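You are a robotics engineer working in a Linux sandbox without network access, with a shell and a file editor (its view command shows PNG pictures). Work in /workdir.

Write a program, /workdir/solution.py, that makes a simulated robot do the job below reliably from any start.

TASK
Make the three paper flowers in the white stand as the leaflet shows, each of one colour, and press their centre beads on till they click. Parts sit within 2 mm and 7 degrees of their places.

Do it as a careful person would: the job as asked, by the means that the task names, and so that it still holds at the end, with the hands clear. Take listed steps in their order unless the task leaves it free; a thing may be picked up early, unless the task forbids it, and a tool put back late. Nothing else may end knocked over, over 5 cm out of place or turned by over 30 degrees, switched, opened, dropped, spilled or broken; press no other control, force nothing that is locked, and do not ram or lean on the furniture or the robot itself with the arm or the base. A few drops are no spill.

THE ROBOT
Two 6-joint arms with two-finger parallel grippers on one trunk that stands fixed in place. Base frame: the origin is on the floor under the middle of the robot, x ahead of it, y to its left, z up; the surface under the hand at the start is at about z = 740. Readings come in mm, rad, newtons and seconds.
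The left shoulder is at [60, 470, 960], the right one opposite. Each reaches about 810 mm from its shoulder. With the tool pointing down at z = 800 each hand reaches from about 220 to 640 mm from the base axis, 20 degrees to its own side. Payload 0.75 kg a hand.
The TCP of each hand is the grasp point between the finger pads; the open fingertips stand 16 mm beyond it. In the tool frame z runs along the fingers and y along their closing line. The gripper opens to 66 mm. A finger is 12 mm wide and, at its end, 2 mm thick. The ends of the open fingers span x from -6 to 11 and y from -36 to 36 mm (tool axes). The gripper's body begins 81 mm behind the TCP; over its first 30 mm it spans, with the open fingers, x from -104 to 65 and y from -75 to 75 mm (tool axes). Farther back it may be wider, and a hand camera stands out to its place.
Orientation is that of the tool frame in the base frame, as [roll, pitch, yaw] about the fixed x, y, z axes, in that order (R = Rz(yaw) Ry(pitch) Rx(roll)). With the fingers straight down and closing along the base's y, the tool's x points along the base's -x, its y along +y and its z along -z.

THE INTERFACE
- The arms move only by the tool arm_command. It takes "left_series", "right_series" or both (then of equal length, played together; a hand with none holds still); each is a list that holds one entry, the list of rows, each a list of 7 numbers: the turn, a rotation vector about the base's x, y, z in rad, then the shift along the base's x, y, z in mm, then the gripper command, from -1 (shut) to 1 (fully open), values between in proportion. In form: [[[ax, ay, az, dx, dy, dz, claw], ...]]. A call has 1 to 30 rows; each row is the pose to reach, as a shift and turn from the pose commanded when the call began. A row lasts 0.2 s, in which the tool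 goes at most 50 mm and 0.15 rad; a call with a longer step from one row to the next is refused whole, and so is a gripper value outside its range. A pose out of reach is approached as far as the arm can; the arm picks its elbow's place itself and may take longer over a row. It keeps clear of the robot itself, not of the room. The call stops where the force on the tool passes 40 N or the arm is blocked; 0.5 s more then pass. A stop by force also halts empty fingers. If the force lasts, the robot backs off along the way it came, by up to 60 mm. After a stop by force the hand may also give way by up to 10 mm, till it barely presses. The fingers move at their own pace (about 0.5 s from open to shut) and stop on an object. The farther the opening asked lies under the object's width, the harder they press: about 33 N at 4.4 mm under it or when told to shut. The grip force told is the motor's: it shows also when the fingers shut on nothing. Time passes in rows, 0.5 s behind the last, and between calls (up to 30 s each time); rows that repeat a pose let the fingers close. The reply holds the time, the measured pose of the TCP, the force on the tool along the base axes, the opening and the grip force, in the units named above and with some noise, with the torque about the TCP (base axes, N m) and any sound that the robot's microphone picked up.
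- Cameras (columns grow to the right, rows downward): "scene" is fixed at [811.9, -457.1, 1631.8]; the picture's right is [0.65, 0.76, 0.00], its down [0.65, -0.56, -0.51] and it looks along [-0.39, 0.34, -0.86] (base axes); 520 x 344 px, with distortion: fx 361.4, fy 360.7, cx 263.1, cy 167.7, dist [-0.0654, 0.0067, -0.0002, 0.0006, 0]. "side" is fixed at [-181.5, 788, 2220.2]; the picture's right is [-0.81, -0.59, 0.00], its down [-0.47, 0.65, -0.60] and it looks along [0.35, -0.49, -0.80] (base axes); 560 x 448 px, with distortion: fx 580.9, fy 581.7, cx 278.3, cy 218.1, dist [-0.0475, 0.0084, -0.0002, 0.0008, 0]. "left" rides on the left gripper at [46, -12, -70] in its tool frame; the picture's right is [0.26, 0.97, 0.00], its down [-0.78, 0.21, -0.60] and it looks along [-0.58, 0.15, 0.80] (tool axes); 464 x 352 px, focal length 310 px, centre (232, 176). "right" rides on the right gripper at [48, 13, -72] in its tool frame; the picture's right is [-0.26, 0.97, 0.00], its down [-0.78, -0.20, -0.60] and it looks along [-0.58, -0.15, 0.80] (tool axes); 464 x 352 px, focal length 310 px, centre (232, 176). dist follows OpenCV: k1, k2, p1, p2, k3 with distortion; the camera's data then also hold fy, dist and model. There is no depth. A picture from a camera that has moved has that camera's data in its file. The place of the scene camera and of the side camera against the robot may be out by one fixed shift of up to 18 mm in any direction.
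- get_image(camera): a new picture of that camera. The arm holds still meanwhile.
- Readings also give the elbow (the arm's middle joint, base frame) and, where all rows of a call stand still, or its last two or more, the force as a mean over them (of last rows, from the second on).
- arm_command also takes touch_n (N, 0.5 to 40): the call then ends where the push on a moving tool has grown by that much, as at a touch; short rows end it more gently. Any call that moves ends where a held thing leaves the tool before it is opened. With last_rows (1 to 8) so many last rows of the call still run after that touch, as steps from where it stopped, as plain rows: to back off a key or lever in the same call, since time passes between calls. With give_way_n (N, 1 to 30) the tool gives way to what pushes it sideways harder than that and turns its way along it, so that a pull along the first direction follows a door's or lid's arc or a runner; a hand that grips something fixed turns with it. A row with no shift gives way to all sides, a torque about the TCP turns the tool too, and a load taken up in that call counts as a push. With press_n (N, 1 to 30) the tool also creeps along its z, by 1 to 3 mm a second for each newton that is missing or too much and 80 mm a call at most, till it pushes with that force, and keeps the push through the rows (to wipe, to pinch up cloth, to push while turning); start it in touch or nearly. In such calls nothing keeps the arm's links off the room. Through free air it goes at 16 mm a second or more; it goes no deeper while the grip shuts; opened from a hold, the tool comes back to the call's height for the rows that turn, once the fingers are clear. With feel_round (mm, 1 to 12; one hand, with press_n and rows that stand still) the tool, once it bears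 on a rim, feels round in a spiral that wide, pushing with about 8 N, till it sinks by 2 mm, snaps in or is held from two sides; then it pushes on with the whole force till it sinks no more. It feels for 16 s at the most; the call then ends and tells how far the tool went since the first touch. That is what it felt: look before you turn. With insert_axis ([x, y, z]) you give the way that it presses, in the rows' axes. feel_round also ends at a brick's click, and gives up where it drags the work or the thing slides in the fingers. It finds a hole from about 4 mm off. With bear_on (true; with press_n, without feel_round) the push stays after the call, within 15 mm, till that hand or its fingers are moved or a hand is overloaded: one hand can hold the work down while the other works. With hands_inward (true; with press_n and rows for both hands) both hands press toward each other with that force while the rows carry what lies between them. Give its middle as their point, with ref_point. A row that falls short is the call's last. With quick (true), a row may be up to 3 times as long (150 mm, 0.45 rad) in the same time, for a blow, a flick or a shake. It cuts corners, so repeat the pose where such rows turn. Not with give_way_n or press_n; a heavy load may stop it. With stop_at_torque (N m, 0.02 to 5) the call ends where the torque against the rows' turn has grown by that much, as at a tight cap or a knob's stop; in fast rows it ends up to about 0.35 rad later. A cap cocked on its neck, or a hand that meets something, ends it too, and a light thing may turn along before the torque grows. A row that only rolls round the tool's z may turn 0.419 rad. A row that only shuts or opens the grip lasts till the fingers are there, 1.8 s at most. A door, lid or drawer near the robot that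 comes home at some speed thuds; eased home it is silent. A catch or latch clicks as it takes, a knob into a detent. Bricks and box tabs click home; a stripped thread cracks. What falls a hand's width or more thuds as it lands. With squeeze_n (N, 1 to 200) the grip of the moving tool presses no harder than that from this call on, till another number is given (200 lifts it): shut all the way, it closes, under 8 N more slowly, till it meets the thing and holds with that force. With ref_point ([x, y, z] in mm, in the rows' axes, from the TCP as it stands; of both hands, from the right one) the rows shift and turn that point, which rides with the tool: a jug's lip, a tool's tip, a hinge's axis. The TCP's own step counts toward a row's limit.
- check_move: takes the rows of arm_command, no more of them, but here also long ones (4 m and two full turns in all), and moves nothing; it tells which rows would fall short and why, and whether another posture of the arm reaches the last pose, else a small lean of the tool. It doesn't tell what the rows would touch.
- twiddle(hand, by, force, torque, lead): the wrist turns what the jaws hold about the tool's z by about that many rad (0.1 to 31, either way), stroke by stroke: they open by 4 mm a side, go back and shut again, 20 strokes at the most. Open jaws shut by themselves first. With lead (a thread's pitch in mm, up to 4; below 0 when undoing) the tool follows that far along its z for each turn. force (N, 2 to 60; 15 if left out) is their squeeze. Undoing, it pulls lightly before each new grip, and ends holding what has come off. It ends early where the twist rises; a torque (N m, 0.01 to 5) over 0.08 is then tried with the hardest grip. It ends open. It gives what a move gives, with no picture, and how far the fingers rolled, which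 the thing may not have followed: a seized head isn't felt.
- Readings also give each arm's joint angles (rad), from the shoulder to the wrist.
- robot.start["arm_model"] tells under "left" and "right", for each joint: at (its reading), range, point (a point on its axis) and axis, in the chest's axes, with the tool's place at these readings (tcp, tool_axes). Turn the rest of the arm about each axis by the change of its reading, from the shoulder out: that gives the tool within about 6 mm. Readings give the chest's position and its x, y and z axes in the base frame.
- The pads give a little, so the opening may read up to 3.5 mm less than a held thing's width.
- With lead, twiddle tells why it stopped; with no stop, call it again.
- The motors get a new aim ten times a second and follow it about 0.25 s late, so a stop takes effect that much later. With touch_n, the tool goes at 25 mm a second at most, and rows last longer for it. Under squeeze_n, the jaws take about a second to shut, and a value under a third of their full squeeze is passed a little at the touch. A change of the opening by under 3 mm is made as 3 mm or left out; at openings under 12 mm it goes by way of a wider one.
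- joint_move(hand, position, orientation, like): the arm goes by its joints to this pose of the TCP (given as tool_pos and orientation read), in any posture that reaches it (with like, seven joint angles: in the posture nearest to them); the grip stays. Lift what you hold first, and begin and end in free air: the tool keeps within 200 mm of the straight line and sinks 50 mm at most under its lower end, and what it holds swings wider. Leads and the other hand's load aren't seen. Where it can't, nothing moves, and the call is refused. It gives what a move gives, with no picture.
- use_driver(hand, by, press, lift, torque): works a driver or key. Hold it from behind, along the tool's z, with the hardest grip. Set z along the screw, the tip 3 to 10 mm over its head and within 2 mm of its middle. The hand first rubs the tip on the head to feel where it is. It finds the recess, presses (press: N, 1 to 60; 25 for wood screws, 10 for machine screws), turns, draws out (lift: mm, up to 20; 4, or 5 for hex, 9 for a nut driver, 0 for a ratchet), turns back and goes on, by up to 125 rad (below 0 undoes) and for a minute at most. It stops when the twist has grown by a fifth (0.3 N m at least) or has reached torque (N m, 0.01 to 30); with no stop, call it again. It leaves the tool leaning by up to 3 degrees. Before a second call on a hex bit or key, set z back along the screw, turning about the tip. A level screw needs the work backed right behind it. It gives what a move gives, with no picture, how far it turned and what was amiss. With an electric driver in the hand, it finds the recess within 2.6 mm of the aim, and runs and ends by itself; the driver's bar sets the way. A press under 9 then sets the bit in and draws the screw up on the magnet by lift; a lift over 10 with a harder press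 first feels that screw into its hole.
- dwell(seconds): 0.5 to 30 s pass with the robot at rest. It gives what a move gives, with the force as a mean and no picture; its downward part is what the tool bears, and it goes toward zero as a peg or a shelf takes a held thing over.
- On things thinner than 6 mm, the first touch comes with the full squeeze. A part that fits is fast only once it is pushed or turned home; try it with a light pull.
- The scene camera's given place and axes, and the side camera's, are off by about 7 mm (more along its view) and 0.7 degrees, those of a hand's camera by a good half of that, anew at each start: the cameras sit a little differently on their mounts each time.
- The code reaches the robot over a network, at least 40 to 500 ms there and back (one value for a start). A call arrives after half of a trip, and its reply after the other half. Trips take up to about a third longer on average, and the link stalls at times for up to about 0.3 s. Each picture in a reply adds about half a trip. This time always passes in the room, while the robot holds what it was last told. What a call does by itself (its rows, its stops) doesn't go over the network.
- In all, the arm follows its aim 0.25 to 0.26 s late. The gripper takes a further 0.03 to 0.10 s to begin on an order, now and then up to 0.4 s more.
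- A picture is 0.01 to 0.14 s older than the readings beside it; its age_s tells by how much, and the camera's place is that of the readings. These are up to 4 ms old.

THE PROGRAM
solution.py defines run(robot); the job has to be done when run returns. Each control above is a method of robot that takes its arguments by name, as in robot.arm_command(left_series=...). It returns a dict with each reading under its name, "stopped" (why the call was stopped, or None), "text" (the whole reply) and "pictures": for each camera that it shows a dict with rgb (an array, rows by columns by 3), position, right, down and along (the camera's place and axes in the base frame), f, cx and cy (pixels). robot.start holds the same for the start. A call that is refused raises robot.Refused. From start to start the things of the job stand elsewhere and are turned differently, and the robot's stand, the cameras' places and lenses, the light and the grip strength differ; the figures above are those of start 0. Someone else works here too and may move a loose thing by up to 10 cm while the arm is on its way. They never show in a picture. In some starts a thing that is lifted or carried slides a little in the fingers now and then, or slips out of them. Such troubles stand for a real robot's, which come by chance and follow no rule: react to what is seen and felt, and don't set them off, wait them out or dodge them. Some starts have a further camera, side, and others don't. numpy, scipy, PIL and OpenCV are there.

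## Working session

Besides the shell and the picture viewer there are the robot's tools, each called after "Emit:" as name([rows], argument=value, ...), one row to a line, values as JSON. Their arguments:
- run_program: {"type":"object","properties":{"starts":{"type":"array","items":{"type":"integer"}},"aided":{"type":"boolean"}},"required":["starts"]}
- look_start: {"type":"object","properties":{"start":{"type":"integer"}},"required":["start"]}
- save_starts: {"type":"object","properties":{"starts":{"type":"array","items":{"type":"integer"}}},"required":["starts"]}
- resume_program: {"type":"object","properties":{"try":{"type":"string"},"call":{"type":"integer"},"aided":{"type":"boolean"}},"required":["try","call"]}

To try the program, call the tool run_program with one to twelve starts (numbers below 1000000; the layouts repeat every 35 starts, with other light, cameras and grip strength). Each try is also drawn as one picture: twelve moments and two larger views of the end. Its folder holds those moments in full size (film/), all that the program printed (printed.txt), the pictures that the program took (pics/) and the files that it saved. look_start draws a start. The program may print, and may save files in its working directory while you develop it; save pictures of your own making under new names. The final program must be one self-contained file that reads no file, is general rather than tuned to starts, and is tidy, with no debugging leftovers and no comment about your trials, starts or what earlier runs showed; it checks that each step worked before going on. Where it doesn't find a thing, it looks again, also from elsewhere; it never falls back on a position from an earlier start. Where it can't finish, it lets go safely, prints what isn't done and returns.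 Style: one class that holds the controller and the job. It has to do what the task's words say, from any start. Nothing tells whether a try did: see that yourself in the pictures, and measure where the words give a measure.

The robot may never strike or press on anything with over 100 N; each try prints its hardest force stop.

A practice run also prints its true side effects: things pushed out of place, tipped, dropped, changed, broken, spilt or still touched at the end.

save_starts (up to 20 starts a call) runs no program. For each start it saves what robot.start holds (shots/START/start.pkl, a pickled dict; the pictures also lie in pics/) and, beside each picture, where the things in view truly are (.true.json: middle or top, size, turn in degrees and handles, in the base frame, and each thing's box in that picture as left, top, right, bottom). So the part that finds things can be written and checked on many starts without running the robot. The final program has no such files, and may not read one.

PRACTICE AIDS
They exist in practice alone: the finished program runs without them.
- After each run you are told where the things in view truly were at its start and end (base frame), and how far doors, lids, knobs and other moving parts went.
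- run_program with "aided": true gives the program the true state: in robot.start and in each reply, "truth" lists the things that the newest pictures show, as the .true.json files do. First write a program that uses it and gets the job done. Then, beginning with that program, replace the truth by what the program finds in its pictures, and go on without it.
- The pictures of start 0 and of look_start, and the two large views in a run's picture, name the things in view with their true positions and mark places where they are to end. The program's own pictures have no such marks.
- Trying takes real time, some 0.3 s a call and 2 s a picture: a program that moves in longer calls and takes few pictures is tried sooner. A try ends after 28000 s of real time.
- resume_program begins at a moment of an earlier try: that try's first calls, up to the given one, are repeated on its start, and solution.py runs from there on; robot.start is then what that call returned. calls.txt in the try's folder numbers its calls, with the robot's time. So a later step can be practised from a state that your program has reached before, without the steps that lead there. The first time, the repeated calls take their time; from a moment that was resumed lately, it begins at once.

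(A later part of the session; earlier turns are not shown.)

```bash
cd /workdir && cat src/c2_find.py
```

```text
# ---------------------------------------------------------------- finding things

# The table is mapped on a level grid, with x along the rows and y along the columns.
CELL = 2.0
GRID = np.stack(np.meshgrid(np.arange(200, 841, CELL), np.arange(-560, 561, CELL), indexing="ij"), -1)


def from_above(shots, picture_of, height):
    """What each picture shows at the grid's points at one height; NaN where it doesn't show them."""
    views = []
    for shot in shots:
        to_world = np.array([[0, CELL, GRID[0, 0, 0]], [CELL, 0, GRID[0, 0, 1]], [0, 0, height], [0, 0, 1]])
        lens = np.array([[shot.focal, 0, shot.centre[0]], [0, shot.focal, shot.centre[1]], [0, 0, 1]])
        picture = np.where(shot.clear, picture_of(shot), np.nan).astype(np.float32)
        views.append(cv2.warpPerspective(picture, lens @ invert(shot.pose)[:3] @ to_world, GRID.shape[1::-1],
                                         flags=cv2.WARP_INVERSE_MAP | cv2.INTER_LINEAR, borderValue=np.nan))
    return np.array(views)


def mean_view(shots, picture_of, height):
    """The mean of the views from above; it fades to zero where few pictures see."""
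    views = from_above(shots, picture_of, height)
    return (np.nansum(views, 0) / (np.isfinite(views).sum(0) + 0.25)).astype(np.float32)


def votes(shots, colour, height):
    return mean_view(shots, lambda shot: colour_mask(shot, colour), height)


def edge_view(shots, height):
    """The slopes, along x and y, of how much the table looks like white board."""
    def whiteness(shot):
        logs = np.log(blur(shot.image, 1.0) + 0.03)
        return logs[..., 0] - 0.5 * logs[..., 1]

    views = from_above(shots, whiteness, height)
    slopes = [np.clip(np.gradient(views, axis=axis), -0.05, 0.05) / 0.05 for axis in (1, 2)]
    return [(np.nansum(slope, 0) / (np.isfinite(slope).sum(0) + 0.5)).astype(np.float32) for slope in slopes]


def best_match(maps, pattern, reach, angles, allowed=True):
    """The level pose at which a pattern, a function of its own coordinates and its angle, fits the maps best."""
    steps = np.arange(-(reach // CELL), reach // CELL + 1) * CELL
    offsets = np.stack(np.meshgrid(steps, steps, indexing="ij"), -1)

    def attempt(angle):
        kernels = pattern(*np.moveaxis(offsets @ rotation(2, angle)[:2, :2], -1, 0), angle)
        score = sum(cv2.filter2D(values, -1, np.float32(kernel), borderType=cv2.BORDER_CONSTANT)
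                    for values, kernel in zip(maps, kernels))
        cell = np.unravel_index(np.argmax(np.where(allowed, score, -np.inf)), score.shape)
        return score[cell], angle, cell

    coarse = max(map(attempt, angles))[1]
    score, angle, cell = max(map(attempt, coarse + (angles[1] - angles[0]) * np.linspace(-0.6, 0.6, 7)))
    return score, frame([*GRID[cell], 0], rotation(2, angle))


def outline_pattern(half_u, half_v):
    """The inward slopes along the edges of a bright rectangle."""
    def pattern(u, v, angle):
        along_u = -np.sign(u) * np.exp(-((np.abs(u) - half_u) / 3) ** 2) * (np.abs(v) < half_v)
        along_v = -np.sign(v) * np.exp(-((np.abs(v) - half_v) / 3) ** 2) * (np.abs(u) < half_u)
        total = np.abs(along_u).sum() + np.abs(along_v).sum()
        return np.tensordot(rotation(2, angle)[:2, :2], [along_u, along_v], 1) / total
    return pattern


def card_pattern(u, v, _):
    beyond = np.maximum(np.abs(u) - 98, np.abs(v) - 27)
    inside, border = beyond < 0, (beyond > 0) & (beyond < 6)
    return [inside / inside.sum() - 0.5 * border / border.sum()]


def find_boards(shots):
    slopes, angles = edge_view(shots, BOARD_Z), np.radians(np.arange(-15, 16, 1.5))
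    found = [best_match(slopes, outline_pattern(*BOARD_HALF), 190, angles, GRID[..., 1] * MIRROR[side] > 100)
             for side in SIDES]
    return [pose for _, pose in found]


def find_easel(shots):
    """The middle of the leaflet's lower edge, with x pointing into it."""
    def pattern(u, v, angle):
        edge = np.exp(-(u / 4) ** 2) * (np.abs(v) < 205)
        return np.multiply.outer([np.cos(angle), np.sin(angle)], edge / edge.sum())

    allowed = (GRID[..., 0] > 600) & (np.abs(GRID[..., 1]) < 200)
    return best_match(edge_view(shots, TABLE_Z + 3), pattern, 210, np.radians(np.arange(-30, 31, 1.5)), allowed)[1]


def easel_body(easel):
    """The corners of the space that the leaflet and its prop take up."""
    return apply(easel, np.r_[box_corners((-3, 190), (-215, 215), [TABLE_Z]), box_corners((125, 145), (-215, 215), [1005])])


def find_card(shots, height, allowed=True):
    """The pose of the card's upper face if it lies level at that height, else None."""
    score, pose = best_match([votes(shots, "green", height)], card_pattern, 112, np.radians(np.arange(0, 180, 4)), allowed)
    return shifted(pose, height * UP) if score > 0.45 else None


def dots(shot, size):
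    """How much darker each pixel is than its surroundings, for spots up to a size in pixels."""
    grey = blur(shot.image.mean(2), 0.7)
    around = cv2.morphologyEx(grey, cv2.MORPH_CLOSE, cv2.getStructuringElement(cv2.MORPH_ELLIPSE, (size | 1,) * 2))
    return 1 - grey / (around + 1e-3)


def find_bare_stand(shots, allowed=True):
    """The stand by its three holes and its outline."""
    def holes(shot):
        return dots(shot, int(16 * shot.focal / (shot.pose[2, 3] - STAND_Z)))

    def pattern(u, v, angle):
        spots = sum(np.exp(-((u - k * PITCH) ** 2 + v ** 2) / 3 ** 2) for k in (-1, 0, 1))
        plain = (np.abs(u) < 95) & (np.abs(v) < 22)
        return [spots / spots.sum() - 3 * plain / plain.sum(), *outline_pattern(*STAND_HALF)(u, v, angle)]

    maps = [mean_view(shots, holes, STAND_Z - 3), *edge_view(shots, STAND_Z)]
    score, pose = best_match(maps, pattern, 116, np.radians(np.arange(0, 180, 3)), allowed)
    return shifted(pose, STAND_Z * UP) if score > 0.35 else None


def find_dressed_stand(shots, allowed):
    """The stand by the card in it, of which the flowers may hide much."""
    def covered(shot):
        return np.any([colour_mask(shot, colour) for colour in COLOURS], 0)

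    bare = [Record(**{**vars(shot), "clear": shot.clear & ~grow(covered(shot), 2), "masks": {}}) for shot in shots]
    return find_card(bare, STAND_Z, allowed)


def peaks(values, least, apart, most):
    """The places of a map's highest peaks."""
    values, places = values.copy(), []
    while values.max() > least and len(places) < most:
        places.append(GRID[np.unravel_index(np.argmax(values), values.shape)])
        values[length(GRID - places[-1]) < apart] = 0
    return places


def best_views(shots, shape, pose, count=3):
    """The pictures that show the most of a shape, largest."""
    worth = [shown(shot, shape, pose) ** 4 * scale_at(shot, pose[:3, 3]) for shot in shots]
    return [shots[k] for k in np.argsort(worth)[::-1][:count] if shown(shots[k], shape, pose) > 0.5]


def resting(shape, place, axes, floor):
    """The pose of a shape with its middle over a place and its lowest point on the floor."""
    pose = frame([*place[:2], 0] - axes @ shape.centre, axes)
    return shifted(pose, (floor - lowest(shape, pose)) * UP)


def lowest(shape, pose):
    return apply(pose, shape.points)[:, 2].min()


def lying_guesses(kind):
    """Rounds of orientations that a loose part may have, the likeliest first."""
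    quarters = np.arange(4) * np.pi / 2
    if kind == "bead":
        return [[np.eye(3), *(rotation(2, quarters + 0.4) @ rotation(1, np.pi / 2))]]
    if kind == "stem":
        return [rotation(2, np.arange(16) * np.pi / 8) @ rotation(1, np.pi / 2)]
    spins = rotation(2, np.arange(3) * SIXTH / 3)
    return [spins, [rotation(2, a) @ rotation(1, 0.6) @ spin for a in quarters for spin in spins[:2]]]


def fit_loose(kinds, colour, place, floor, shots):
    """The best fit, as (miss, kind, pose), of a part that lies near a place, any way round."""
    shape = SHAPES[kinds[0]]
    views = best_views(shots, shape, resting(shape, place, lying_guesses(kinds[0])[0][0], floor))
    trust = (8.0, 8.0, 0.6, 1e-3 if kinds[0] in ROUND else 1.0)
    best = 9.0, None, None
    for doubt, guesses in zip((0.0, 0.01), lying_guesses(kinds[0])):
        if not views or best[0] < 0.08 or 0.7 < best[0] < 9:
            break
        tries = [(*fit(SHAPES[kind], [colour], resting(SHAPES[kind], place, axes, floor), views[:2], trust, (2.5,)), kind)
                 for kind in kinds for axes in guesses]
        for pose, _, kind in sorted(tries, key=lambda attempt: attempt[1])[:3 if kinds[0] in ROUND else 2]:
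            pose, miss = fit(SHAPES[kind], [colour], pose, views, trust, (1.2, 0))
            if miss + doubt < best[0] and -12 < lowest(SHAPES[kind], pose) - floor < 17:
                best = miss + doubt, kind, pose
    return best


def find_loose(shots, colour, kinds, floor, allowed):
    """Parts of one colour, one for each of the kinds, that lie at about a floor's height, as (kind, pose)."""
    found, kinds = [], list(kinds)
    seen = votes(shots, colour, floor + 7) * allowed
    for _ in range(len(kinds) + 3):
        likely = blur(seen, 2) - blur(seen, 9) if "bead" in kinds else blur(seen, 7 / CELL)
        if not kinds or likely.max() < 0.1:
            break
        place = GRID[np.unravel_index(np.argmax(likely), likely.shape)]
        miss, kind, pose = fit_loose(sorted(set(kinds)), colour, place, floor, shots)
        print('loose', colour, place, kind, round(float(miss), 3))  # DEBUG
        seen[length(GRID - place) < 12] = 0
        if miss < (0.3 if kind in ROUND else 0.2):
            found.append((kind, pose))
            kinds.remove(kind)
            for *spot, _, radius in as_balls(kind, pose):
                seen[length(GRID - spot) < radius + 8] = 0
    return found


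def plainness(shots):
    """For each point of the grid, how far the table round it is bare and flat."""
    def smoothness(shot):
        slopes = np.array(np.gradient(np.log(blur(shot.image, 1.0) + 0.03), axis=(0, 1)))
        return 1 - np.minimum(np.sqrt((slopes ** 2).sum((0, 3))) / 0.08, 1)

    plain = np.pad(mean_view(shots, smoothness, (TABLE_Z + BOARD_Z) / 2) > 0.6, 1)
    return CELL * cv2.distanceTransform(plain.astype(np.uint8), cv2.DIST_L2, 5)[1:-1, 1:-1]


def on_grid(values, points):
    """A map's values under some points."""
    return sample(values, (points[..., 1::-1] - GRID[0, 0, ::-1]) / CELL)


def block_under(foot):
    return foot[:3, 3] * [1, 1, 0] + box_corners((-12, 12), (-12, 12), (BOARD_Z, BOARD_Z + BLOCK))


def find_standing_stems(shots):
    """Stems that stand in their blocks."""
    shaft = np.mean([votes(shots, "green", BOARD_Z + height) for height in (35, 50, 65, 80, 92)], 0)
    block = blur(votes(shots, "wood", BOARD_Z + BLOCK - 4), 3)
    seen = (blur(shaft, 0.7) - blur(shaft, 4)) * (block > 0.15)
    return [frame([*place, BOARD_Z]) for place in peaks(seen, 0.28, 25, 3)]


def logs_at(shot, points):
    """The logarithms of the colours that a picture shows at an array of points."""
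    if "logs" not in vars(shot):
        shot.logs = np.log(blur(shot.image, 0.5) + 0.03)
    pixels = project(shot, points).astype(np.float32)
    return cv2.remap(shot.logs, pixels[..., 0], pixels[..., 1], cv2.INTER_LINEAR, borderMode=cv2.BORDER_REPLICATE)


def in_clear(shot, points):
    return sample(shot.clear, project(shot, points))


def woodenness(logs):
    """How much logarithms of colours look like the pins' pale wood, from 0 to 1."""
    red, blue = logs[..., 0] - logs[..., 1], logs[..., 2] - logs[..., 1]
    strength, stray = 0.47 * red - 0.88 * blue, 0.88 * red + 0.47 * blue
    return (np.exp(-(stray / (0.05 + 0.15 * np.abs(strength))) ** 2)
            * np.clip(np.minimum(strength - 0.02, 0.7 - strength) / 0.08, 0, 1))


def greenness(logs):
    """How much logarithms of colours look like the card, a stem or a collar, from 0 to 1."""
    red, blue = logs[..., 0] - logs[..., 1], logs[..., 2] - logs[..., 1]
    strength, stray = -0.62 * red - 0.78 * blue, 0.78 * red - 0.62 * blue
    return np.exp(-(stray / (0.08 + 0.4 * np.abs(strength))) ** 4) * np.clip((strength - 0.1) / 0.25, 0, 1)


def search(score, guess, reach, step, axes=np.eye(3)):
    """The place with the best score within a reach, along each of three axes, of a guess; and that score."""
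    for spans, stride in ((np.array(reach), step), (np.minimum(reach, 1.2 * step), step / 5)):
        steps = np.meshgrid(*(np.arange(-count, count + 1) * stride for count in np.round(spans / stride)))
        places = guess + np.stack(steps, -1).reshape(-1, 3) @ axes.T
        scores = np.concatenate([score(part[:, None]) for part in np.array_split(places, len(places) // 9000 + 1)])
        guess = places[np.argmax(scores)]
    return guess, scores.max()


def find_hole(shot, guess, reach):
    """The middle of a countersunk hole of the bare stand within reach of a guess, at the guess's height, or None."""
    def rim(places, radius, sunk):
        inner, outer = (places + ring(radius + step, -sunk, count=32) for step in (-0.35, 0.35))
        return (np.tanh((logs_at(shot, outer) - logs_at(shot, inner)).mean(-1) / 0.15) * in_clear(shot, outer)).mean(1)

    place, score = search(lambda places: rim(places, 4.1, 0.9) + 0.7 * rim(places, 5.15, 0), guess, (reach, reach, 0), 0.4)
    print('hole score', score.round(2))  # DEBUG
    return place if score > 0.5 else None


def find_card_hole(shot, guess, reach):
    """The middle of the lower end of a hole in the card within reach of a guess, at the guess's height, or None."""
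    outward = ring(1, 0, count=32)
    toward = (outward @ (shot.pose[:3, 3] - guess) > 5.5)[:, None] * RECESS * UP

    def rim(places):
        inner, outer = (places + outward * radius + toward for radius in (5.05, 5.95))
        within, beyond = logs_at(shot, inner), logs_at(shot, outer)
        edge = np.tanh(length(beyond - within) / 0.4)
        return (edge * greenness(beyond) * (1 - greenness(within)) * in_clear(shot, outer)).mean(1)

    place, score = search(rim, guess, (reach, reach, 0), 0.4)
    print('card hole score', score.round(2))  # DEBUG
    return place if score > 0.25 else None


def find_pin(shot, guess, reach):
    """The middle of a pin's top within reach of a guess, at the guess's height, or None."""
    far = np.clip(1.3 + 3 * ring(1, 0, count=32) @ unit((guess - shot.pose[:3, 3]) * [1, 1, 0]), 0, 1)

    def tip(places):
        rims = [places + ring(radius, -sunk, count=32) for radius, sunk in ((1.0, 0.0), (2.1, 0.7), (2.9, 1.0), (3.5, 1.0))]
        top, inner, outer, beyond = (logs_at(shot, rim) for rim in rims)
        edge = np.tanh(length(outer - inner) / 0.35) * in_clear(shot, rims[2])
        wooden = np.maximum(woodenness(top), np.clip(top.min(-1) / 0.1 + 0.5, 0, 1)).mean(1) + woodenness(inner).mean(1)
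        return (edge * (0.25 + far * (1 - woodenness(beyond)))).sum(1) / (0.25 + far).sum() * np.sqrt(wooden / 2)

    place, score = search(tip, guess, (reach, reach, 0), 0.35)
    print('pin score', score.round(2))  # DEBUG
    return place if score > 0.5 else None


def fit_edges(shot, outline, strength, moved, doubts, reaches, start=0.0):
    """Moves an outline onto the strongest edges near it, round by round, each with its reach in pixels.

    outline(pose) gives points and their outward ways; strength(inner, outer) rates the edge between points;
    moved(x) gives the pose for some offsets, which are expected to stay within their doubts.
    Returns the pose, how well each point found its edge (0 to 1), and the offsets.
    """
    x = np.zeros(len(doubts)) + start
    for reach in reaches:
        points, outward = outline(moved(x))
        slopes = project(shot, points + 0.5 * outward) - project(shot, points - 0.5 * outward)
        pixel = (outward / length(slopes)[:, None])[:, None]
        steps = np.arange(-reach, reach + 0.01, 0.1)
        lines = points[:, None] + steps[:, None] * pixel
        strengths = strength(lines - 1.3 * pixel, lines + 1.3 * pixel)
        best = np.argmax(strengths * (1 - 0.3 * (steps / reach) ** 2), 1)
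        peaks_ = np.maximum(strengths - 0.7 * strengths[np.arange(len(best)), best][:, None], 0) * (np.abs(steps - steps[best, None]) < 2)
        edges = project(shot, points) + unit(slopes) * ((peaks_ @ steps) / (peaks_.sum(1) + 1e-9))[:, None]
        weights = np.clip(strengths.max(1) / 0.25 - 0.3, 0, 1)

        def gaps(x):
            return ((project(shot, outline(moved(x))[0]) - edges) * unit(slopes)).sum(1)

        def misfits(x):
            return np.r_[gaps(x) * weights / max(0.4, reach / 6), x / doubts]

        x = least_squares(misfits, x, loss="cauchy", x_scale=doubts, ftol=1e-3).x
    return moved(x), weights * np.exp(-(gaps(x) / 0.9) ** 2), x


def find_rim(shot, guess):
    """The stand's pose, from above and near a guess, by the outer edge of its white rim; or None."""
    points = np.r_[box_corners(np.linspace(-96, 96, 33), (-34, 34), [0]), box_corners((-105, 105), np.linspace(-26, 26, 12), [0])]
    outward = np.sign(points) * (np.abs(points) > (100, 30, 0))

    def strength(inner, outer):
        way = unit(outer - inner)
        rim = np.minimum(logs_at(shot, inner).mean(-1), logs_at(shot, inner - 2.5 * way).mean(-1) + 0.1)
        return 1.5 * (rim - logs_at(shot, outer).mean(-1)) * in_clear(shot, outer + way) * in_clear(shot, inner - 3 * way)

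    pose, found, _ = fit_edges(shot, lambda pose: (apply(pose, points), outward @ pose[:3, :3].T), strength,
                               lambda x: shifted(guess, x[:3]) @ frame(axes=rotation(2, x[3])), (9, 9, 4, 0.1), (16, 8, 3, 2))
    sides = found[:66].reshape(-1, 2).sum(0)
    print('rim', sides.round(1), found[66:].sum().round(1))  # DEBUG
    return pose if sides.min() > 5 and found[66:].sum() > 3 else None


# Bands of a stem's outline as seen from above it: heights, radius, and angles from its right side toward the eye.
STEM_OUTLINE = np.concatenate([box_corners(*band) for band in (
    (np.linspace(3, 58, 12), [3.5], (0, np.pi)), ([0.4], [3.45], np.linspace(0.12, 0.88, 9) * np.pi),
    ([SHOULDER_Z], [6.92], np.linspace(-0.25, 1.25, 32) * np.pi), ([SHOULDER_Z], [2.48], np.linspace(0.15, 0.85, 6) * np.pi),
    (np.linspace(105, 124, 10), [2.48], (0, np.pi)), ([STEM - 0.7], [2.48], np.linspace(1.2, 1.8, 6) * np.pi))])


def find_held_stem(shot, guess):
    """The pose of a stem that stands in the fingers, near a guess, or None. Its foot may be behind a finger."""
    heights, radii, angles = STEM_OUTLINE.T[..., None]
    along = guess[:3, 2]
    side = unit(np.cross(shot.tool[:3, 1], along))
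    axes = np.stack([side, np.cross(along, side), along], 1)
    pinch = guess[:3, 3] + along * ((apply(shot.tool, FINGERTIPS - 8 * UP) - guess[:3, 3]) @ along)

    def moved(x):
        swing = turn(axes[:, :2] @ x[3:])
        return frame(pinch + axes @ x[:3] + swing @ (guess[:3, 3] - pinch), swing @ guess[:3, :3])

    def outline(pose):
        right = unit(np.cross(pose[:3, 2], shot.pose[:3, 3] - pose[:3, 3]))
        outward = np.cos(angles) * right + np.sin(angles) * np.cross(right, pose[:3, 2])
        return pose[:3, 3] + heights * pose[:3, 2] + radii * outward, outward

    def strength(inner, outer):
        within = logs_at(shot, inner)
        own = np.where(radii < 3, woodenness(within), greenness(within))
        shows = np.where(heights < SHOULDER_Z, in_clear(shot, inner), sample(np.ones_like(shot.clear), project(shot, outer)))
        return length(logs_at(shot, outer) - within) * own * shows

    def shoulder(places):
        inner, outer = (logs_at(shot, places + ring(radius, 0, count=24) @ axes.T) for radius in (6.1, 7.9))
        return (np.tanh(length(outer - inner) / 0.7) * greenness(inner)).mean(1)

    top = search(shoulder, apply(guess, (SHOULDER_Z + 6) * UP), (11, 2, 13), 1.0, axes)[0]
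    doubts, tries = np.array([1.5, 1.0, 3.0, 0.025, 0.015]), []
    for pivot in (0.0, 0.07, -0.07, 0.16, -0.16, 0.28, -0.28):
        shift = (top - apply(moved(np.array([0, 0, 0, 0, pivot])), SHOULDER_Z * UP)) @ axes
        pose, found, x = fit_edges(shot, outline, strength, moved, doubts, (9, 5, 2.5, 2), np.r_[shift, 0, pivot])
        tries.append((found.sum() - np.log1p((x / doubts) ** 2).sum(), pose, found))
    _, pose, found = max(tries, key=lambda attempt: attempt[0])
    print('stem found', *(part.sum().round(1) for part in np.split(found, [24, 33, 65, 71, 91])))  # DEBUG
    return pose if found[heights[:, 0] < SHOULDER_Z].sum() > 3 and found[heights[:, 0] == SHOULDER_Z].sum() > 14 else None


def stalk_view(shot, pose, *clutter):
    """A picture made fit for matching a stem's green part: its shoulder counts even before the fingers, its pin doesn't."""
    everything = Record(**{**vars(shot), "clear": np.ones_like(shot.clear), "masks": {}})
    shoulder = ~without(everything, apply(pose, ring(10, SHOULDER_Z))).clear
    everything.clear = without(shot, *clutter).clear | (shoulder & ~grow(shot.clear, 5))
    return without(everything, apply(pose, rings((3.3, SHOULDER_Z), (3.5, STEM + 1))))
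```

```bash
cd /workdir && cat src/d_head.py src/e_calib.py src/f_move.py
```

```text
# ---------------------------------------------------------------- the job

# How far joint offsets, link lengths, base place, base tilt, camera place and camera turn may be off.
ARM_ERRORS = np.array([.015, .015, .015, .06, .04, .06, 3, 3, 4, 4, 4, .006, .006, .5, .5, .5, .004, .004, .004])
FINGERTIPS = np.array([3.6, 0.0, 16.0])
# Where each hand looks at the whole table from: x, y, z, the lean's azimuth off the radial one, its tilt (degrees).
OVERVIEW = {
    "left": ((480, 385, 1105, 15, 35), (405, 200, 1020, 20, 40), (490, 260, 980, 30, 50), (335, -80, 975, 35, 50),
             (290, 105, 1000, 110, 50), (330, 330, 960, 175, 15), (300, 425, 1075, 160, 15),
             (465, 385, 1030, -170, 20), (480, 315, 1020, -160, 20), (445, 155, 990, -140, 15)),
    "right": ((470, -415, 1065, -20, 30), (550, -410, 1035, -15, 45), (545, -235, 1010, -25, 50),
              (385, -85, 980, -20, 50), (310, 110, 1035, -50, 50), (440, -115, 1080, -75, 30),
              (530, -300, 990, -110, 35), (370, -50, 985, -145, 5), (480, -240, 985, 200, 5), (300, -205, 1050, 150, 20)),
}


class Florist:
    """Controls both arms and does the job. A step that goes wrong raises RuntimeError and is tried again."""

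    def __init__(self, robot):
        self.robot = robot
        self.arms = {}
        for side in SIDES:
            picture = robot.start["pictures"][side]
            axes = Rotation.from_matrix(np.transpose([picture[name] for name in ("right", "down", "along")]))
            tool = forward(side, read_joints(robot.start, side))
            self.arms[side] = Record(mount=invert(tool) @ frame(picture["position"], axes.as_matrix()),
                                     white=white_of([picture["rgb"]]), aim=tool, grip=1.0, bias=np.zeros(6),
                                     roughness=np.ones(6), synced=False, parked=False, held=None, shot=None)
            self.set_errors(side, np.zeros(len(ARM_ERRORS)), [])
        self.take_readings(robot.start)
        self.overview = []
        self.rounds = 0
        self.troubled = False
        self.boards, self.blocks, self.easel, self.plain = [], [], None, None
        self.fixtures = np.zeros((0, 4))
        self.stand = Record(kind="stand", pose=None, sure=False)
        self.flowers = [Record(colour=colour, x=x, depth=depth, lean=np.zeros(3), parts={}) for colour, x, depth in FLOWERS]
        stock = [("card", "green"), *[("stem", "green")] * 3, *[("collar", "green")] * 3,
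                 *((kind, colour) for colour in COLOURS for kind in CUPS), *[("bead", "brown")] * 3]
        self.parts = [Record(kind=kind, colour=colour, pose=None, last=None, sure=False, placed=False) for kind, colour in stock]

    # ------------------------------------------------------------ calibration

    def arm_parts(self, side, errors=None):
        """An arm's true base, joint offsets, link lengths and camera mount."""
        arm = self.arms[side]
        e = (arm.errors if errors is None else errors) * ARM_ERRORS
        base = frame(SHOULDER[side] + e[8:11], turn([e[11], e[12], 0])) @ frame(-SHOULDER[side])
        mount = frame(FINGERTIPS + e[13:16], turn(e[16:19])) @ frame(-FINGERTIPS) @ arm.mount
        return Record(base=base, offsets=e[:6], links=LINKS + [e[6], e[7], 0], mount=mount)

    def tool_pose(self, side, joints=None, model=None):
        """Where the tool truly is at these joint readings."""
        model = model or self.arms[side].model
        joints = self.arms[side].joints if joints is None else joints
        return model.base @ forward(side, joints + model.offsets, model.links)

    def joints_for(self, side, pose):
        """The joint readings at which the tool truly has this pose."""
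        model = self.arms[side].model
        return inverse(side, invert(model.base) @ pose, model.links) - model.offsets

    def set_errors(self, side, errors, shots):
        arm = self.arms[side]
        arm.errors = errors
        arm.model = self.arm_parts(side)
        for shot in shots:
            if shot.side == side:
                shot.tool = self.tool_pose(side, shot.joints)
                shot.pose = shot.tool @ arm.model.mount

    def find_fingers(self, side, shots):
        """Places the camera on the hand by the outline of the open fingers, which stay dark in all pictures."""
        arm = self.arms[side]
        dark = np.max([shot.image for shot in shots], 0).max(2) < 0.48
        filled = np.zeros(dark.shape, np.uint8)
        for pixels in blobs(grow(grow(dark, -3), 3), 3000):
            cv2.fillConvexPoly(filled, cv2.convexHull(pixels.astype(np.int32)), 1)
        view = Record(**vars(shots[0]))
        view.pose, view.clear = arm.mount, np.zeros(dark.shape, bool)
        view.clear[:270, 25:-25] = True
        view.masks = {"finger": grow(filled, -3) | (dark & grow(filled, 3))}
        pose, miss = fit(finger_shape(OPEN, roots=False), ["finger"], frame(), [view], (8, 8, 5e-4, 5e-4), (10, 4, 1.5, 1))
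        if miss > 0.05:
            return False
        arm.mount = invert(pose) @ arm.mount
        self.set_errors(side, arm.errors, shots)
        for shot in shots:
            shot.clear, shot.masks = self.past_fingers(shot), {}
        return True

    def past_fingers(self, shot):
        """The pixels that the fingers leave free."""
        height, width = shot.image.shape[:2]
        return ~grow(render(shot, finger_shape(shot.opening), shot.tool, (0, 0, width, height)) > 0.3, 2)

    @staticmethod
    def landmarks_in(shots):
        """Cups and collars that are wholly in view, as points in the cameras' frames."""
        marks = []
        for shot in shots:
            for colour in (*COLOURS, "green"):
                for kind, guess in petal_guesses(shot, colour):
                    shape = SHAPES[kind]
                    if shown(shot, shape, guess) < 0.85:
                        continue
                    pose, miss = fit(shape, [colour], guess, [shot], stages=(2.5, 0, 0))
                    if miss < 0.06 and shown(shot, shape, pose) > 0.93:
                        marks.append(Record(shot=shot, colour=colour, lift=shape.centre[2], level=pose[2, 2] > 0.985,
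                                            local=apply(invert(shot.pose) @ pose, shape.centre)))
        return marks

    def guess_wrist(self, side, marks):
        """The wrist offsets at which the pictures agree best on where the landmarks lie."""
        steps = np.arange(-3.5, 3.6, 0.45)
        tries = np.zeros((len(steps) ** 3, 6))
        tries[:, 3:] = box_corners(steps, steps, steps)
        joints = np.array([mark.shot.joints for mark in marks]) + (tries * ARM_ERRORS[:6])[:, None]
        cameras = forward(side, joints) @ self.arms[side].mount
        ways = (cameras[..., :3, :3] @ np.array([mark.local for mark in marks])[..., None])[..., 0]
        spots = cameras[..., :2, 3] + ways[..., :2] * (BOARD_Z + 4 - cameras[..., 2:3, 3]) / ways[..., 2:]
        score = -0.05 * (tries ** 2).sum(1)
        for i, a in enumerate(marks):
            for j, b in enumerate(marks[:i]):
                if a.colour == b.colour and a.shot is not b.shot:
                    score += np.exp(-(length(spots[:, i] - spots[:, j]) / 12) ** 2)
        return np.r_[tries[np.argmax(score)], np.zeros(len(ARM_ERRORS) - 6)]

    def adjust(self, marks, gate, use_range):
        """Fits both arms' errors and the landmarks' places to all sightings; returns each arm's good sightings."""
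        groups = []
        for mark in marks:
            spot = on_level(mark.shot, project(mark.shot, apply(mark.shot.pose, mark.local)), BOARD_Z + 4)
            near = [g for g in groups if g.colour == mark.colour and length(np.mean(g.spots, 0) - spot) < gate]
            if not near:
                near = [Record(colour=mark.colour, spots=[], marks=[])]
                groups += near
            near[0].spots.append(spot)
            near[0].marks.append(mark)
        groups = [g for g in groups if len(g.marks) > 1]
        if not groups:
            return {side: 0 for side in SIDES}
        seen = {side: [(k, mark) for k, g in enumerate(groups) for mark in g.marks if mark.shot.side == side]
                for side in SIDES}
        lifts = np.array([np.median([mark.lift for mark in g.marks]) for g in groups])
        level = np.array([np.mean([mark.level for mark in g.marks]) > 0.6 for g in groups])
        floors, doubt, count = np.full(len(groups), BOARD_Z - 2), np.full(len(groups), 5.0), len(ARM_ERRORS)

        def misfits(x, side):
            if not seen[side]:
                return np.zeros((0, 3))
            model = self.arm_parts(side, x[SIDES.index(side) * count:][:count])
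            cameras = self.tool_pose(side, np.array([mark.shot.joints for _, mark in seen[side]]), model) @ model.mount
            places = x[2 * count:].reshape(-1, 3)[[k for k, _ in seen[side]]]
            due, got = apply(invert(cameras), places[:, None])[:, 0], np.array([mark.local for _, mark in seen[side]])
            return np.c_[(due[:, :2] / due[:, 2:] - got[:, :2] / got[:, 2:]) / 1e-3,
                         (due[:, 2] / got[:, 2] - 1) / 0.02 * use_range]

        def residuals(x, softness):
            errors = np.concatenate([misfits(x, side) for side in SIDES])
            squared = (errors ** 2).sum(1, keepdims=True) / softness ** 2 + 1e-9
            return np.r_[(errors * np.sqrt(np.log1p(squared) / squared)).ravel(), x[:2 * count],
                         (x[2 * count + 2::3] - lifts - floors) / doubt]

        x = np.r_[self.arms["left"].errors, self.arms["right"].errors, np.ravel([np.mean(g.spots, 0) for g in groups])]
        for softness in (30, 8, 3):
            x = least_squares(residuals, x, args=(softness,), method="lm", ftol=1e-4).x
        if use_range:
            feet, tries = x[2 * count + 2::3] - lifts, np.linspace(-6, 6, 49)[:, None]
            nearest = np.where(feet + tries > (TABLE_Z + BOARD_Z) / 2, BOARD_Z, TABLE_Z)
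            closeness = np.exp(-((feet + tries - nearest) / 1.2) ** 2) * level
            best = np.argmax(closeness.sum(1) - 0.01 * tries[:, 0] ** 2)
            floors, doubt = nearest[best], np.where(closeness[best] > 0.2, 0.7, 8.0)
            x = least_squares(residuals, x, args=(3,), method="lm", ftol=1e-4).x
        for k, side in enumerate(SIDES):
            self.set_errors(side, x[k * count:][:count], self.overview)
        return {side: int((length(misfits(x, side)) < 4).sum()) for side in SIDES}

    def calibrate(self):
        """Learns from the overview how far each arm and camera truly is from its readings."""
        marks = self.landmarks_in(self.overview)
        for side in SIDES:
            own = [mark for mark in marks if mark.shot.side == side]
            if len(own) < 6:
                return False
            self.set_errors(side, self.guess_wrist(side, own), self.overview)
        self.adjust(marks, 25, False)
        return min(self.adjust(self.landmarks_in(self.overview), 10, True).values()) >= 9

    # ------------------------------------------------------------ moving

    def take_readings(self, reply):
        self.reply = reply
        for side, arm in self.arms.items():
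            arm.joints, arm.opening = read_joints(reply, side), reply[side + "_grip_width"]

    def send(self, side, aims, **options):
        """Plays commanded poses, one a row."""
        arm = self.arms[side]
        arm.parked = False
        for first in range(0, len(aims), 21):
            batch = aims[first:first + 21]
            rows = [[*map(float, turn_between(arm.aim, aim)), *map(float, aim[:3, 3] - arm.aim[:3, 3]), arm.grip]
                    for aim in batch]
            self.take_readings(self.robot.arm_command(**{side + "_series": [rows]}, **options))
            arm.aim = batch[-1]
            if self.reply["stopped"]:
                arm.aim, arm.synced = forward(side, arm.joints - self.band(side, arm.joints).mean(0)), False
                raise RuntimeError(f"the {side} arm stopped ({self.reply['stopped']})")

    def jump(self, side, aim):
        """Goes through free air to a commanded pose, which makes the arm's aim known exactly."""
        self.take_readings(self.robot.joint_move(
            hand=side, position=aim[:3, 3].tolist(), like=joint_readings(side, inverse(side, aim)),
            orientation=Rotation.from_matrix(aim[:3, :3]).as_euler("xyz").tolist()))
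        self.arms[side].aim, self.arms[side].synced = aim, True

    def set_opening(self, side, opening):
        """Sets the opening that the next rows ask for."""
        self.arms[side].grip = float(np.clip(2 * opening / OPEN - 1, -1, 1))

    def band(self, side, joints):
        """The least and the most by which each joint at rest leads its command."""
        arm, (sag, friction) = self.arms[side], joint_loads(side, joints)
        return sag + arm.bias + np.outer([-1, 1], friction * arm.roughness)

    def follow(self, side, path):
        """Moves along a finely sampled path of joint readings, with the commands leading by the friction."""
        arm = self.arms[side]
        bands = np.linspace(self.band(side, path[0]), self.band(side, path[-1]), len(path) - 1)
        lead, commands = path[0] - inverse(side, arm.aim), []
        for before, joints, band in zip(path, path[1:], bands):
            lead = np.clip(lead - 4 * (joints - before), *band)
            commands.append(joints - lead)
        aims, rows = forward(side, np.array(commands)), [arm.aim]
        for k, aim in enumerate(aims[1:]):
            left = length(aims[-1, :3, 3] - aim[:3, 3])
            if (length(aim[:3, 3] - rows[-1][:3, 3]) > min(46, 10 + 0.8 * left)
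                    or length(turn_between(rows[-1], aim)) > 0.145):
                rows.append(aims[k])
        self.send(side, rows[1:] + [aims[-1]] * 2)

    def path_through(self, side, poses):
        """Joint readings from the present ones through true poses, finely sampled."""
        knots = [self.arms[side].joints, *(self.joints_for(side, pose) for pose in poses)]
        pieces = [np.linspace(a, b, int(np.abs((b - a) * [1, 1, 1, .5, .5, .4]).sum() / 0.006) + 2)[1:]
                  for a, b in zip(knots, knots[1:])]
        return np.concatenate([knots[:1], *pieces])

    def travel(self, side, pose, alone=True):
        """Takes the tool to a pose by the lowest way that has room, arriving from above."""
        arm, other = self.arms[side], SIDES[1 - SIDES.index(side)]
        if alone and not self.arms[other].parked:
            self.park(other)
        if not arm.synced:
            self.jump(side, arm.aim)
        start, obstacles, best = self.tool_pose(side), self.obstacles(), None
        opening = max(arm.opening, (arm.grip + 1) * OPEN / 2)
        enough = min(22, self.room(side, np.array([start, pose]), opening, obstacles).min() - 2)
        for height in (0, 830, 880, 930, 980, 1030):
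            rise = np.arange(start[2, 3] + 25, height + 25, 25) - start[2, 3]
            fall = np.arange(pose[2, 3] + 12, max(height + 25, pose[2, 3] + 13), 25)[::-1] - pose[2, 3]
            knots = [shifted(start, up * UP) for up in rise] + [shifted(pose, up * UP) for up in fall]
            path = self.path_through(side, [within_reach(side, knot) for knot in knots] + [pose])
            poses = self.tool_pose(side, path[::5])
            away = np.minimum(*(length((poses - end)[:, :3].reshape(-1, 12) * np.tile([80, 80, 80, 1], 3))
                                for end in (start, pose)))
            spare = (self.room(side, poses, opening, obstacles) - np.minimum(enough + 0.15 * away, 25)).min()
            if best is None or spare > best[0]:
                best = spare, path
            if spare >= 0:
                break
        print('travel', side, height, round(float(best[0]), 1), len(best[1])) if height or best[0] < 0 else None  # DEBUG
        self.follow(side, best[1])

    def park(self, side):
        """Takes a hand out of the other's way."""
        arm = self.arms[side]
        rest = frame([290, 450 * MIRROR[side], 1080], leaning(np.pi, 0))
        if self.overview:
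            self.travel(side, rest @ frame(axes=rotation(2, np.clip(arm.joints[5], -2.4, 2.4))), alone=False)
        else:
            self.jump(side, rest)
        arm.parked = True

    def best_aim(self, side, joints, aim, goal, point, seconds):
        """The next command that most surely brings a point of the tool to its place in the goal pose.

        Small turns only unsettle the wrist, so the command keeps its orientation if that is nearly right.
        """
        wanted = self.joints_for(side, goal)
        band, step = self.band(side, wanted), wanted - joints
        fresh = forward(side, wanted - band.mean(0) + np.clip(step / 0.004, -1, 1) * (band[1] - band[0]) / 2)
        if length(turn_between(aim, fresh)) < (0.02 if length(step) > 0.04 else 0.05):
            fresh = frame(fresh[:3, 3], aim[:3, :3])
        weights = np.array([1, 1, 0.3])
        levers = weights @ jacobian(side, wanted)[:3] ** 2
        draws = np.random.default_rng(0).normal(size=(600, 3))
        draws[0] = 0
        for spread in (3.0, 1.0, 0.3):
            tries = shifted(fresh, draws * spread * [1, 1, 1.5])
            rests, variances = after_friction(joints, inverse(side, tries), band, seconds)
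            misses = apply(self.tool_pose(side, rests), point) - apply(goal, point)
            best = np.argmin(misses ** 2 @ weights + variances @ levers)
            fresh = tries[best]
        return fresh, rests[best]

    def glide(self, side, goal, point=FINGERTIPS, pace=8.0, rest=1):
        """Moves straight to a near pose, so many mm a row, rests there for some rows, and learns from the outcome."""
        arm = self.arms[side]
        start, before = self.tool_pose(side), arm.joints
        swing = turn_between(start, goal)
        way = apply(goal, point) - apply(start, point)
        count = int(max(length(way) / pace, length(swing) / 0.08)) + 1
        joints, aims = before, [arm.aim]
        arm.bias *= 0.9
        for k in range(1, count + 1):
            axes = turn(swing * k / count) @ start[:3, :3]
            pose = frame(apply(start, point) + way * k / count - axes @ point, axes)
            aim, joints = self.best_aim(side, joints, aims[-1], pose, point, 1.0 + 0.2 * rest if k == count else 0.2)
            aims.append(aim)
        self.send(side, aims[1:] + aims[-1:] * rest)
        surprise, step = np.clip(arm.joints - joints, -0.008, 0.008), arm.joints - before
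        arm.bias += 0.26 * surprise
        dragged = -np.sign(step) * (np.abs(step) > 0.003) * surprise / joint_loads(side, joints)[1]
        arm.roughness = np.clip(arm.roughness + 0.04 * dragged, 0.7, 1.4)

    def steer(self, side, goal, point=FINGERTIPS, within=(1.0, 1.0), tries=4, pace=8.0):
        """Glides, and corrects, till the tool's point is within so many mm of its place, sideways and in height.

        Returns the miss that is left.
        """
        for k in range(tries + 1):
            miss = apply(self.tool_pose(side), point) - apply(goal, point)
            if k == tries or (length(miss[:2]) < within[0] and abs(miss[2]) < within[1]):
                return miss
            self.glide(side, goal, point, pace, rest=14 if length(miss) < 2 else 1)

    def rise(self, side, height, pace=7.0):
        self.glide(side, within_reach(side, shifted(self.tool_pose(side), height * UP), 602), pace=pace)

    def resting_parts(self, but=None):
        """The parts, save one, that have a known place and aren't in a hand."""
        skipped = [but, *(arm.held.part for arm in self.arms.values() if arm.held)]
        return [part for part in self.parts if part.pose is not None and not any(part is other for other in skipped)]

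    def obstacles(self, but=None):
        """All that is known to stand on the table, as balls: x, y, z, radius."""
        things = [thing for thing in [self.stand, *self.resting_parts(but)] if thing.pose is not None]
        return np.concatenate([self.fixtures, *(as_balls(thing.kind, thing.pose) for thing in things)])

    def room(self, side, poses, opening, obstacles, load=True):
        """For each pose, the least gap from the hand and its load to the obstacles and the boards."""
        held = self.arms[side].held if load else None
        corners = apply(poses, hand_corners(opening))
        gaps = [(corners[..., 2] - (BOARD_Z if load else np.minimum(self.floor_under(corners, 40), BOARD_Z))).min(-1)]
        if load:
            gaps.append(apply(poses, FINGERTIPS)[:, 2] - BOARD_Z - 4)
        wrists = apply(poses, [0, 0, -90])
        pairs = np.nonzero(length(obstacles[:, :3] - wrists[:, None]) < 200)
        local = np.einsum("nij,ni->nj", poses[pairs[0], :3, :3], obstacles[pairs[1], :3] - poses[pairs[0], :3, 3])
        near = hand_gap(local, opening)
        if held:
            shape = SHAPES[held.part.kind]
            inside = apply(invert(held.pose), local)
            beyond = np.maximum(np.abs(inside - shape.centre) - np.ptp(shape.points, axis=0) / 2, 0)
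            near = np.minimum(near, length(beyond))
            gaps.append(apply(poses @ held.pose, shape.balls[:, :3])[..., 2].min(-1) - BOARD_Z - 4)
        gaps = np.min(gaps, 0)
        np.minimum.at(gaps, pairs[0], near - obstacles[pairs[1], 3])
        return gaps

    def look(self, side):
        """A picture from the hand's camera, with the camera's true place."""
        arm, picture = self.arms[side], self.robot.get_image(camera=side)["pictures"][side]
        shot = Record(side=side, image=(picture["rgb"] / arm.white).astype(np.float32), joints=arm.joints,
                      opening=arm.opening, focal=picture["f"], centre=np.array([picture["cx"], picture["cy"]]) - 0.5,
                      tool=self.tool_pose(side), masks={})
        shot.pose = shot.tool @ arm.model.mount
        shot.clear = self.past_fingers(shot)
        arm.shot = shot
        return shot

    def look_round(self, side, offset):
        """Takes one hand's pictures of the whole table, from its usual places shifted by an offset."""
        shots = []
        self.set_opening(side, OPEN)
        for *place, azimuth, tilt in OVERVIEW[side]:
            azimuth = np.radians(azimuth) + heading(place - SHOULDER[side])
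            self.travel(side, within_reach(side, frame(place + offset, leaning(azimuth, np.radians(tilt)))))
            shots.append(self.look(side))
        return shots

    def new_offset(self):
        """A shift that makes each round of pictures differ from those before it."""
        self.rounds += 1
        return apply(frame(axes=rotation(2, 2.4 * self.rounds)), [22.0, 0.0, 0.0]) * (self.rounds > 1)
```

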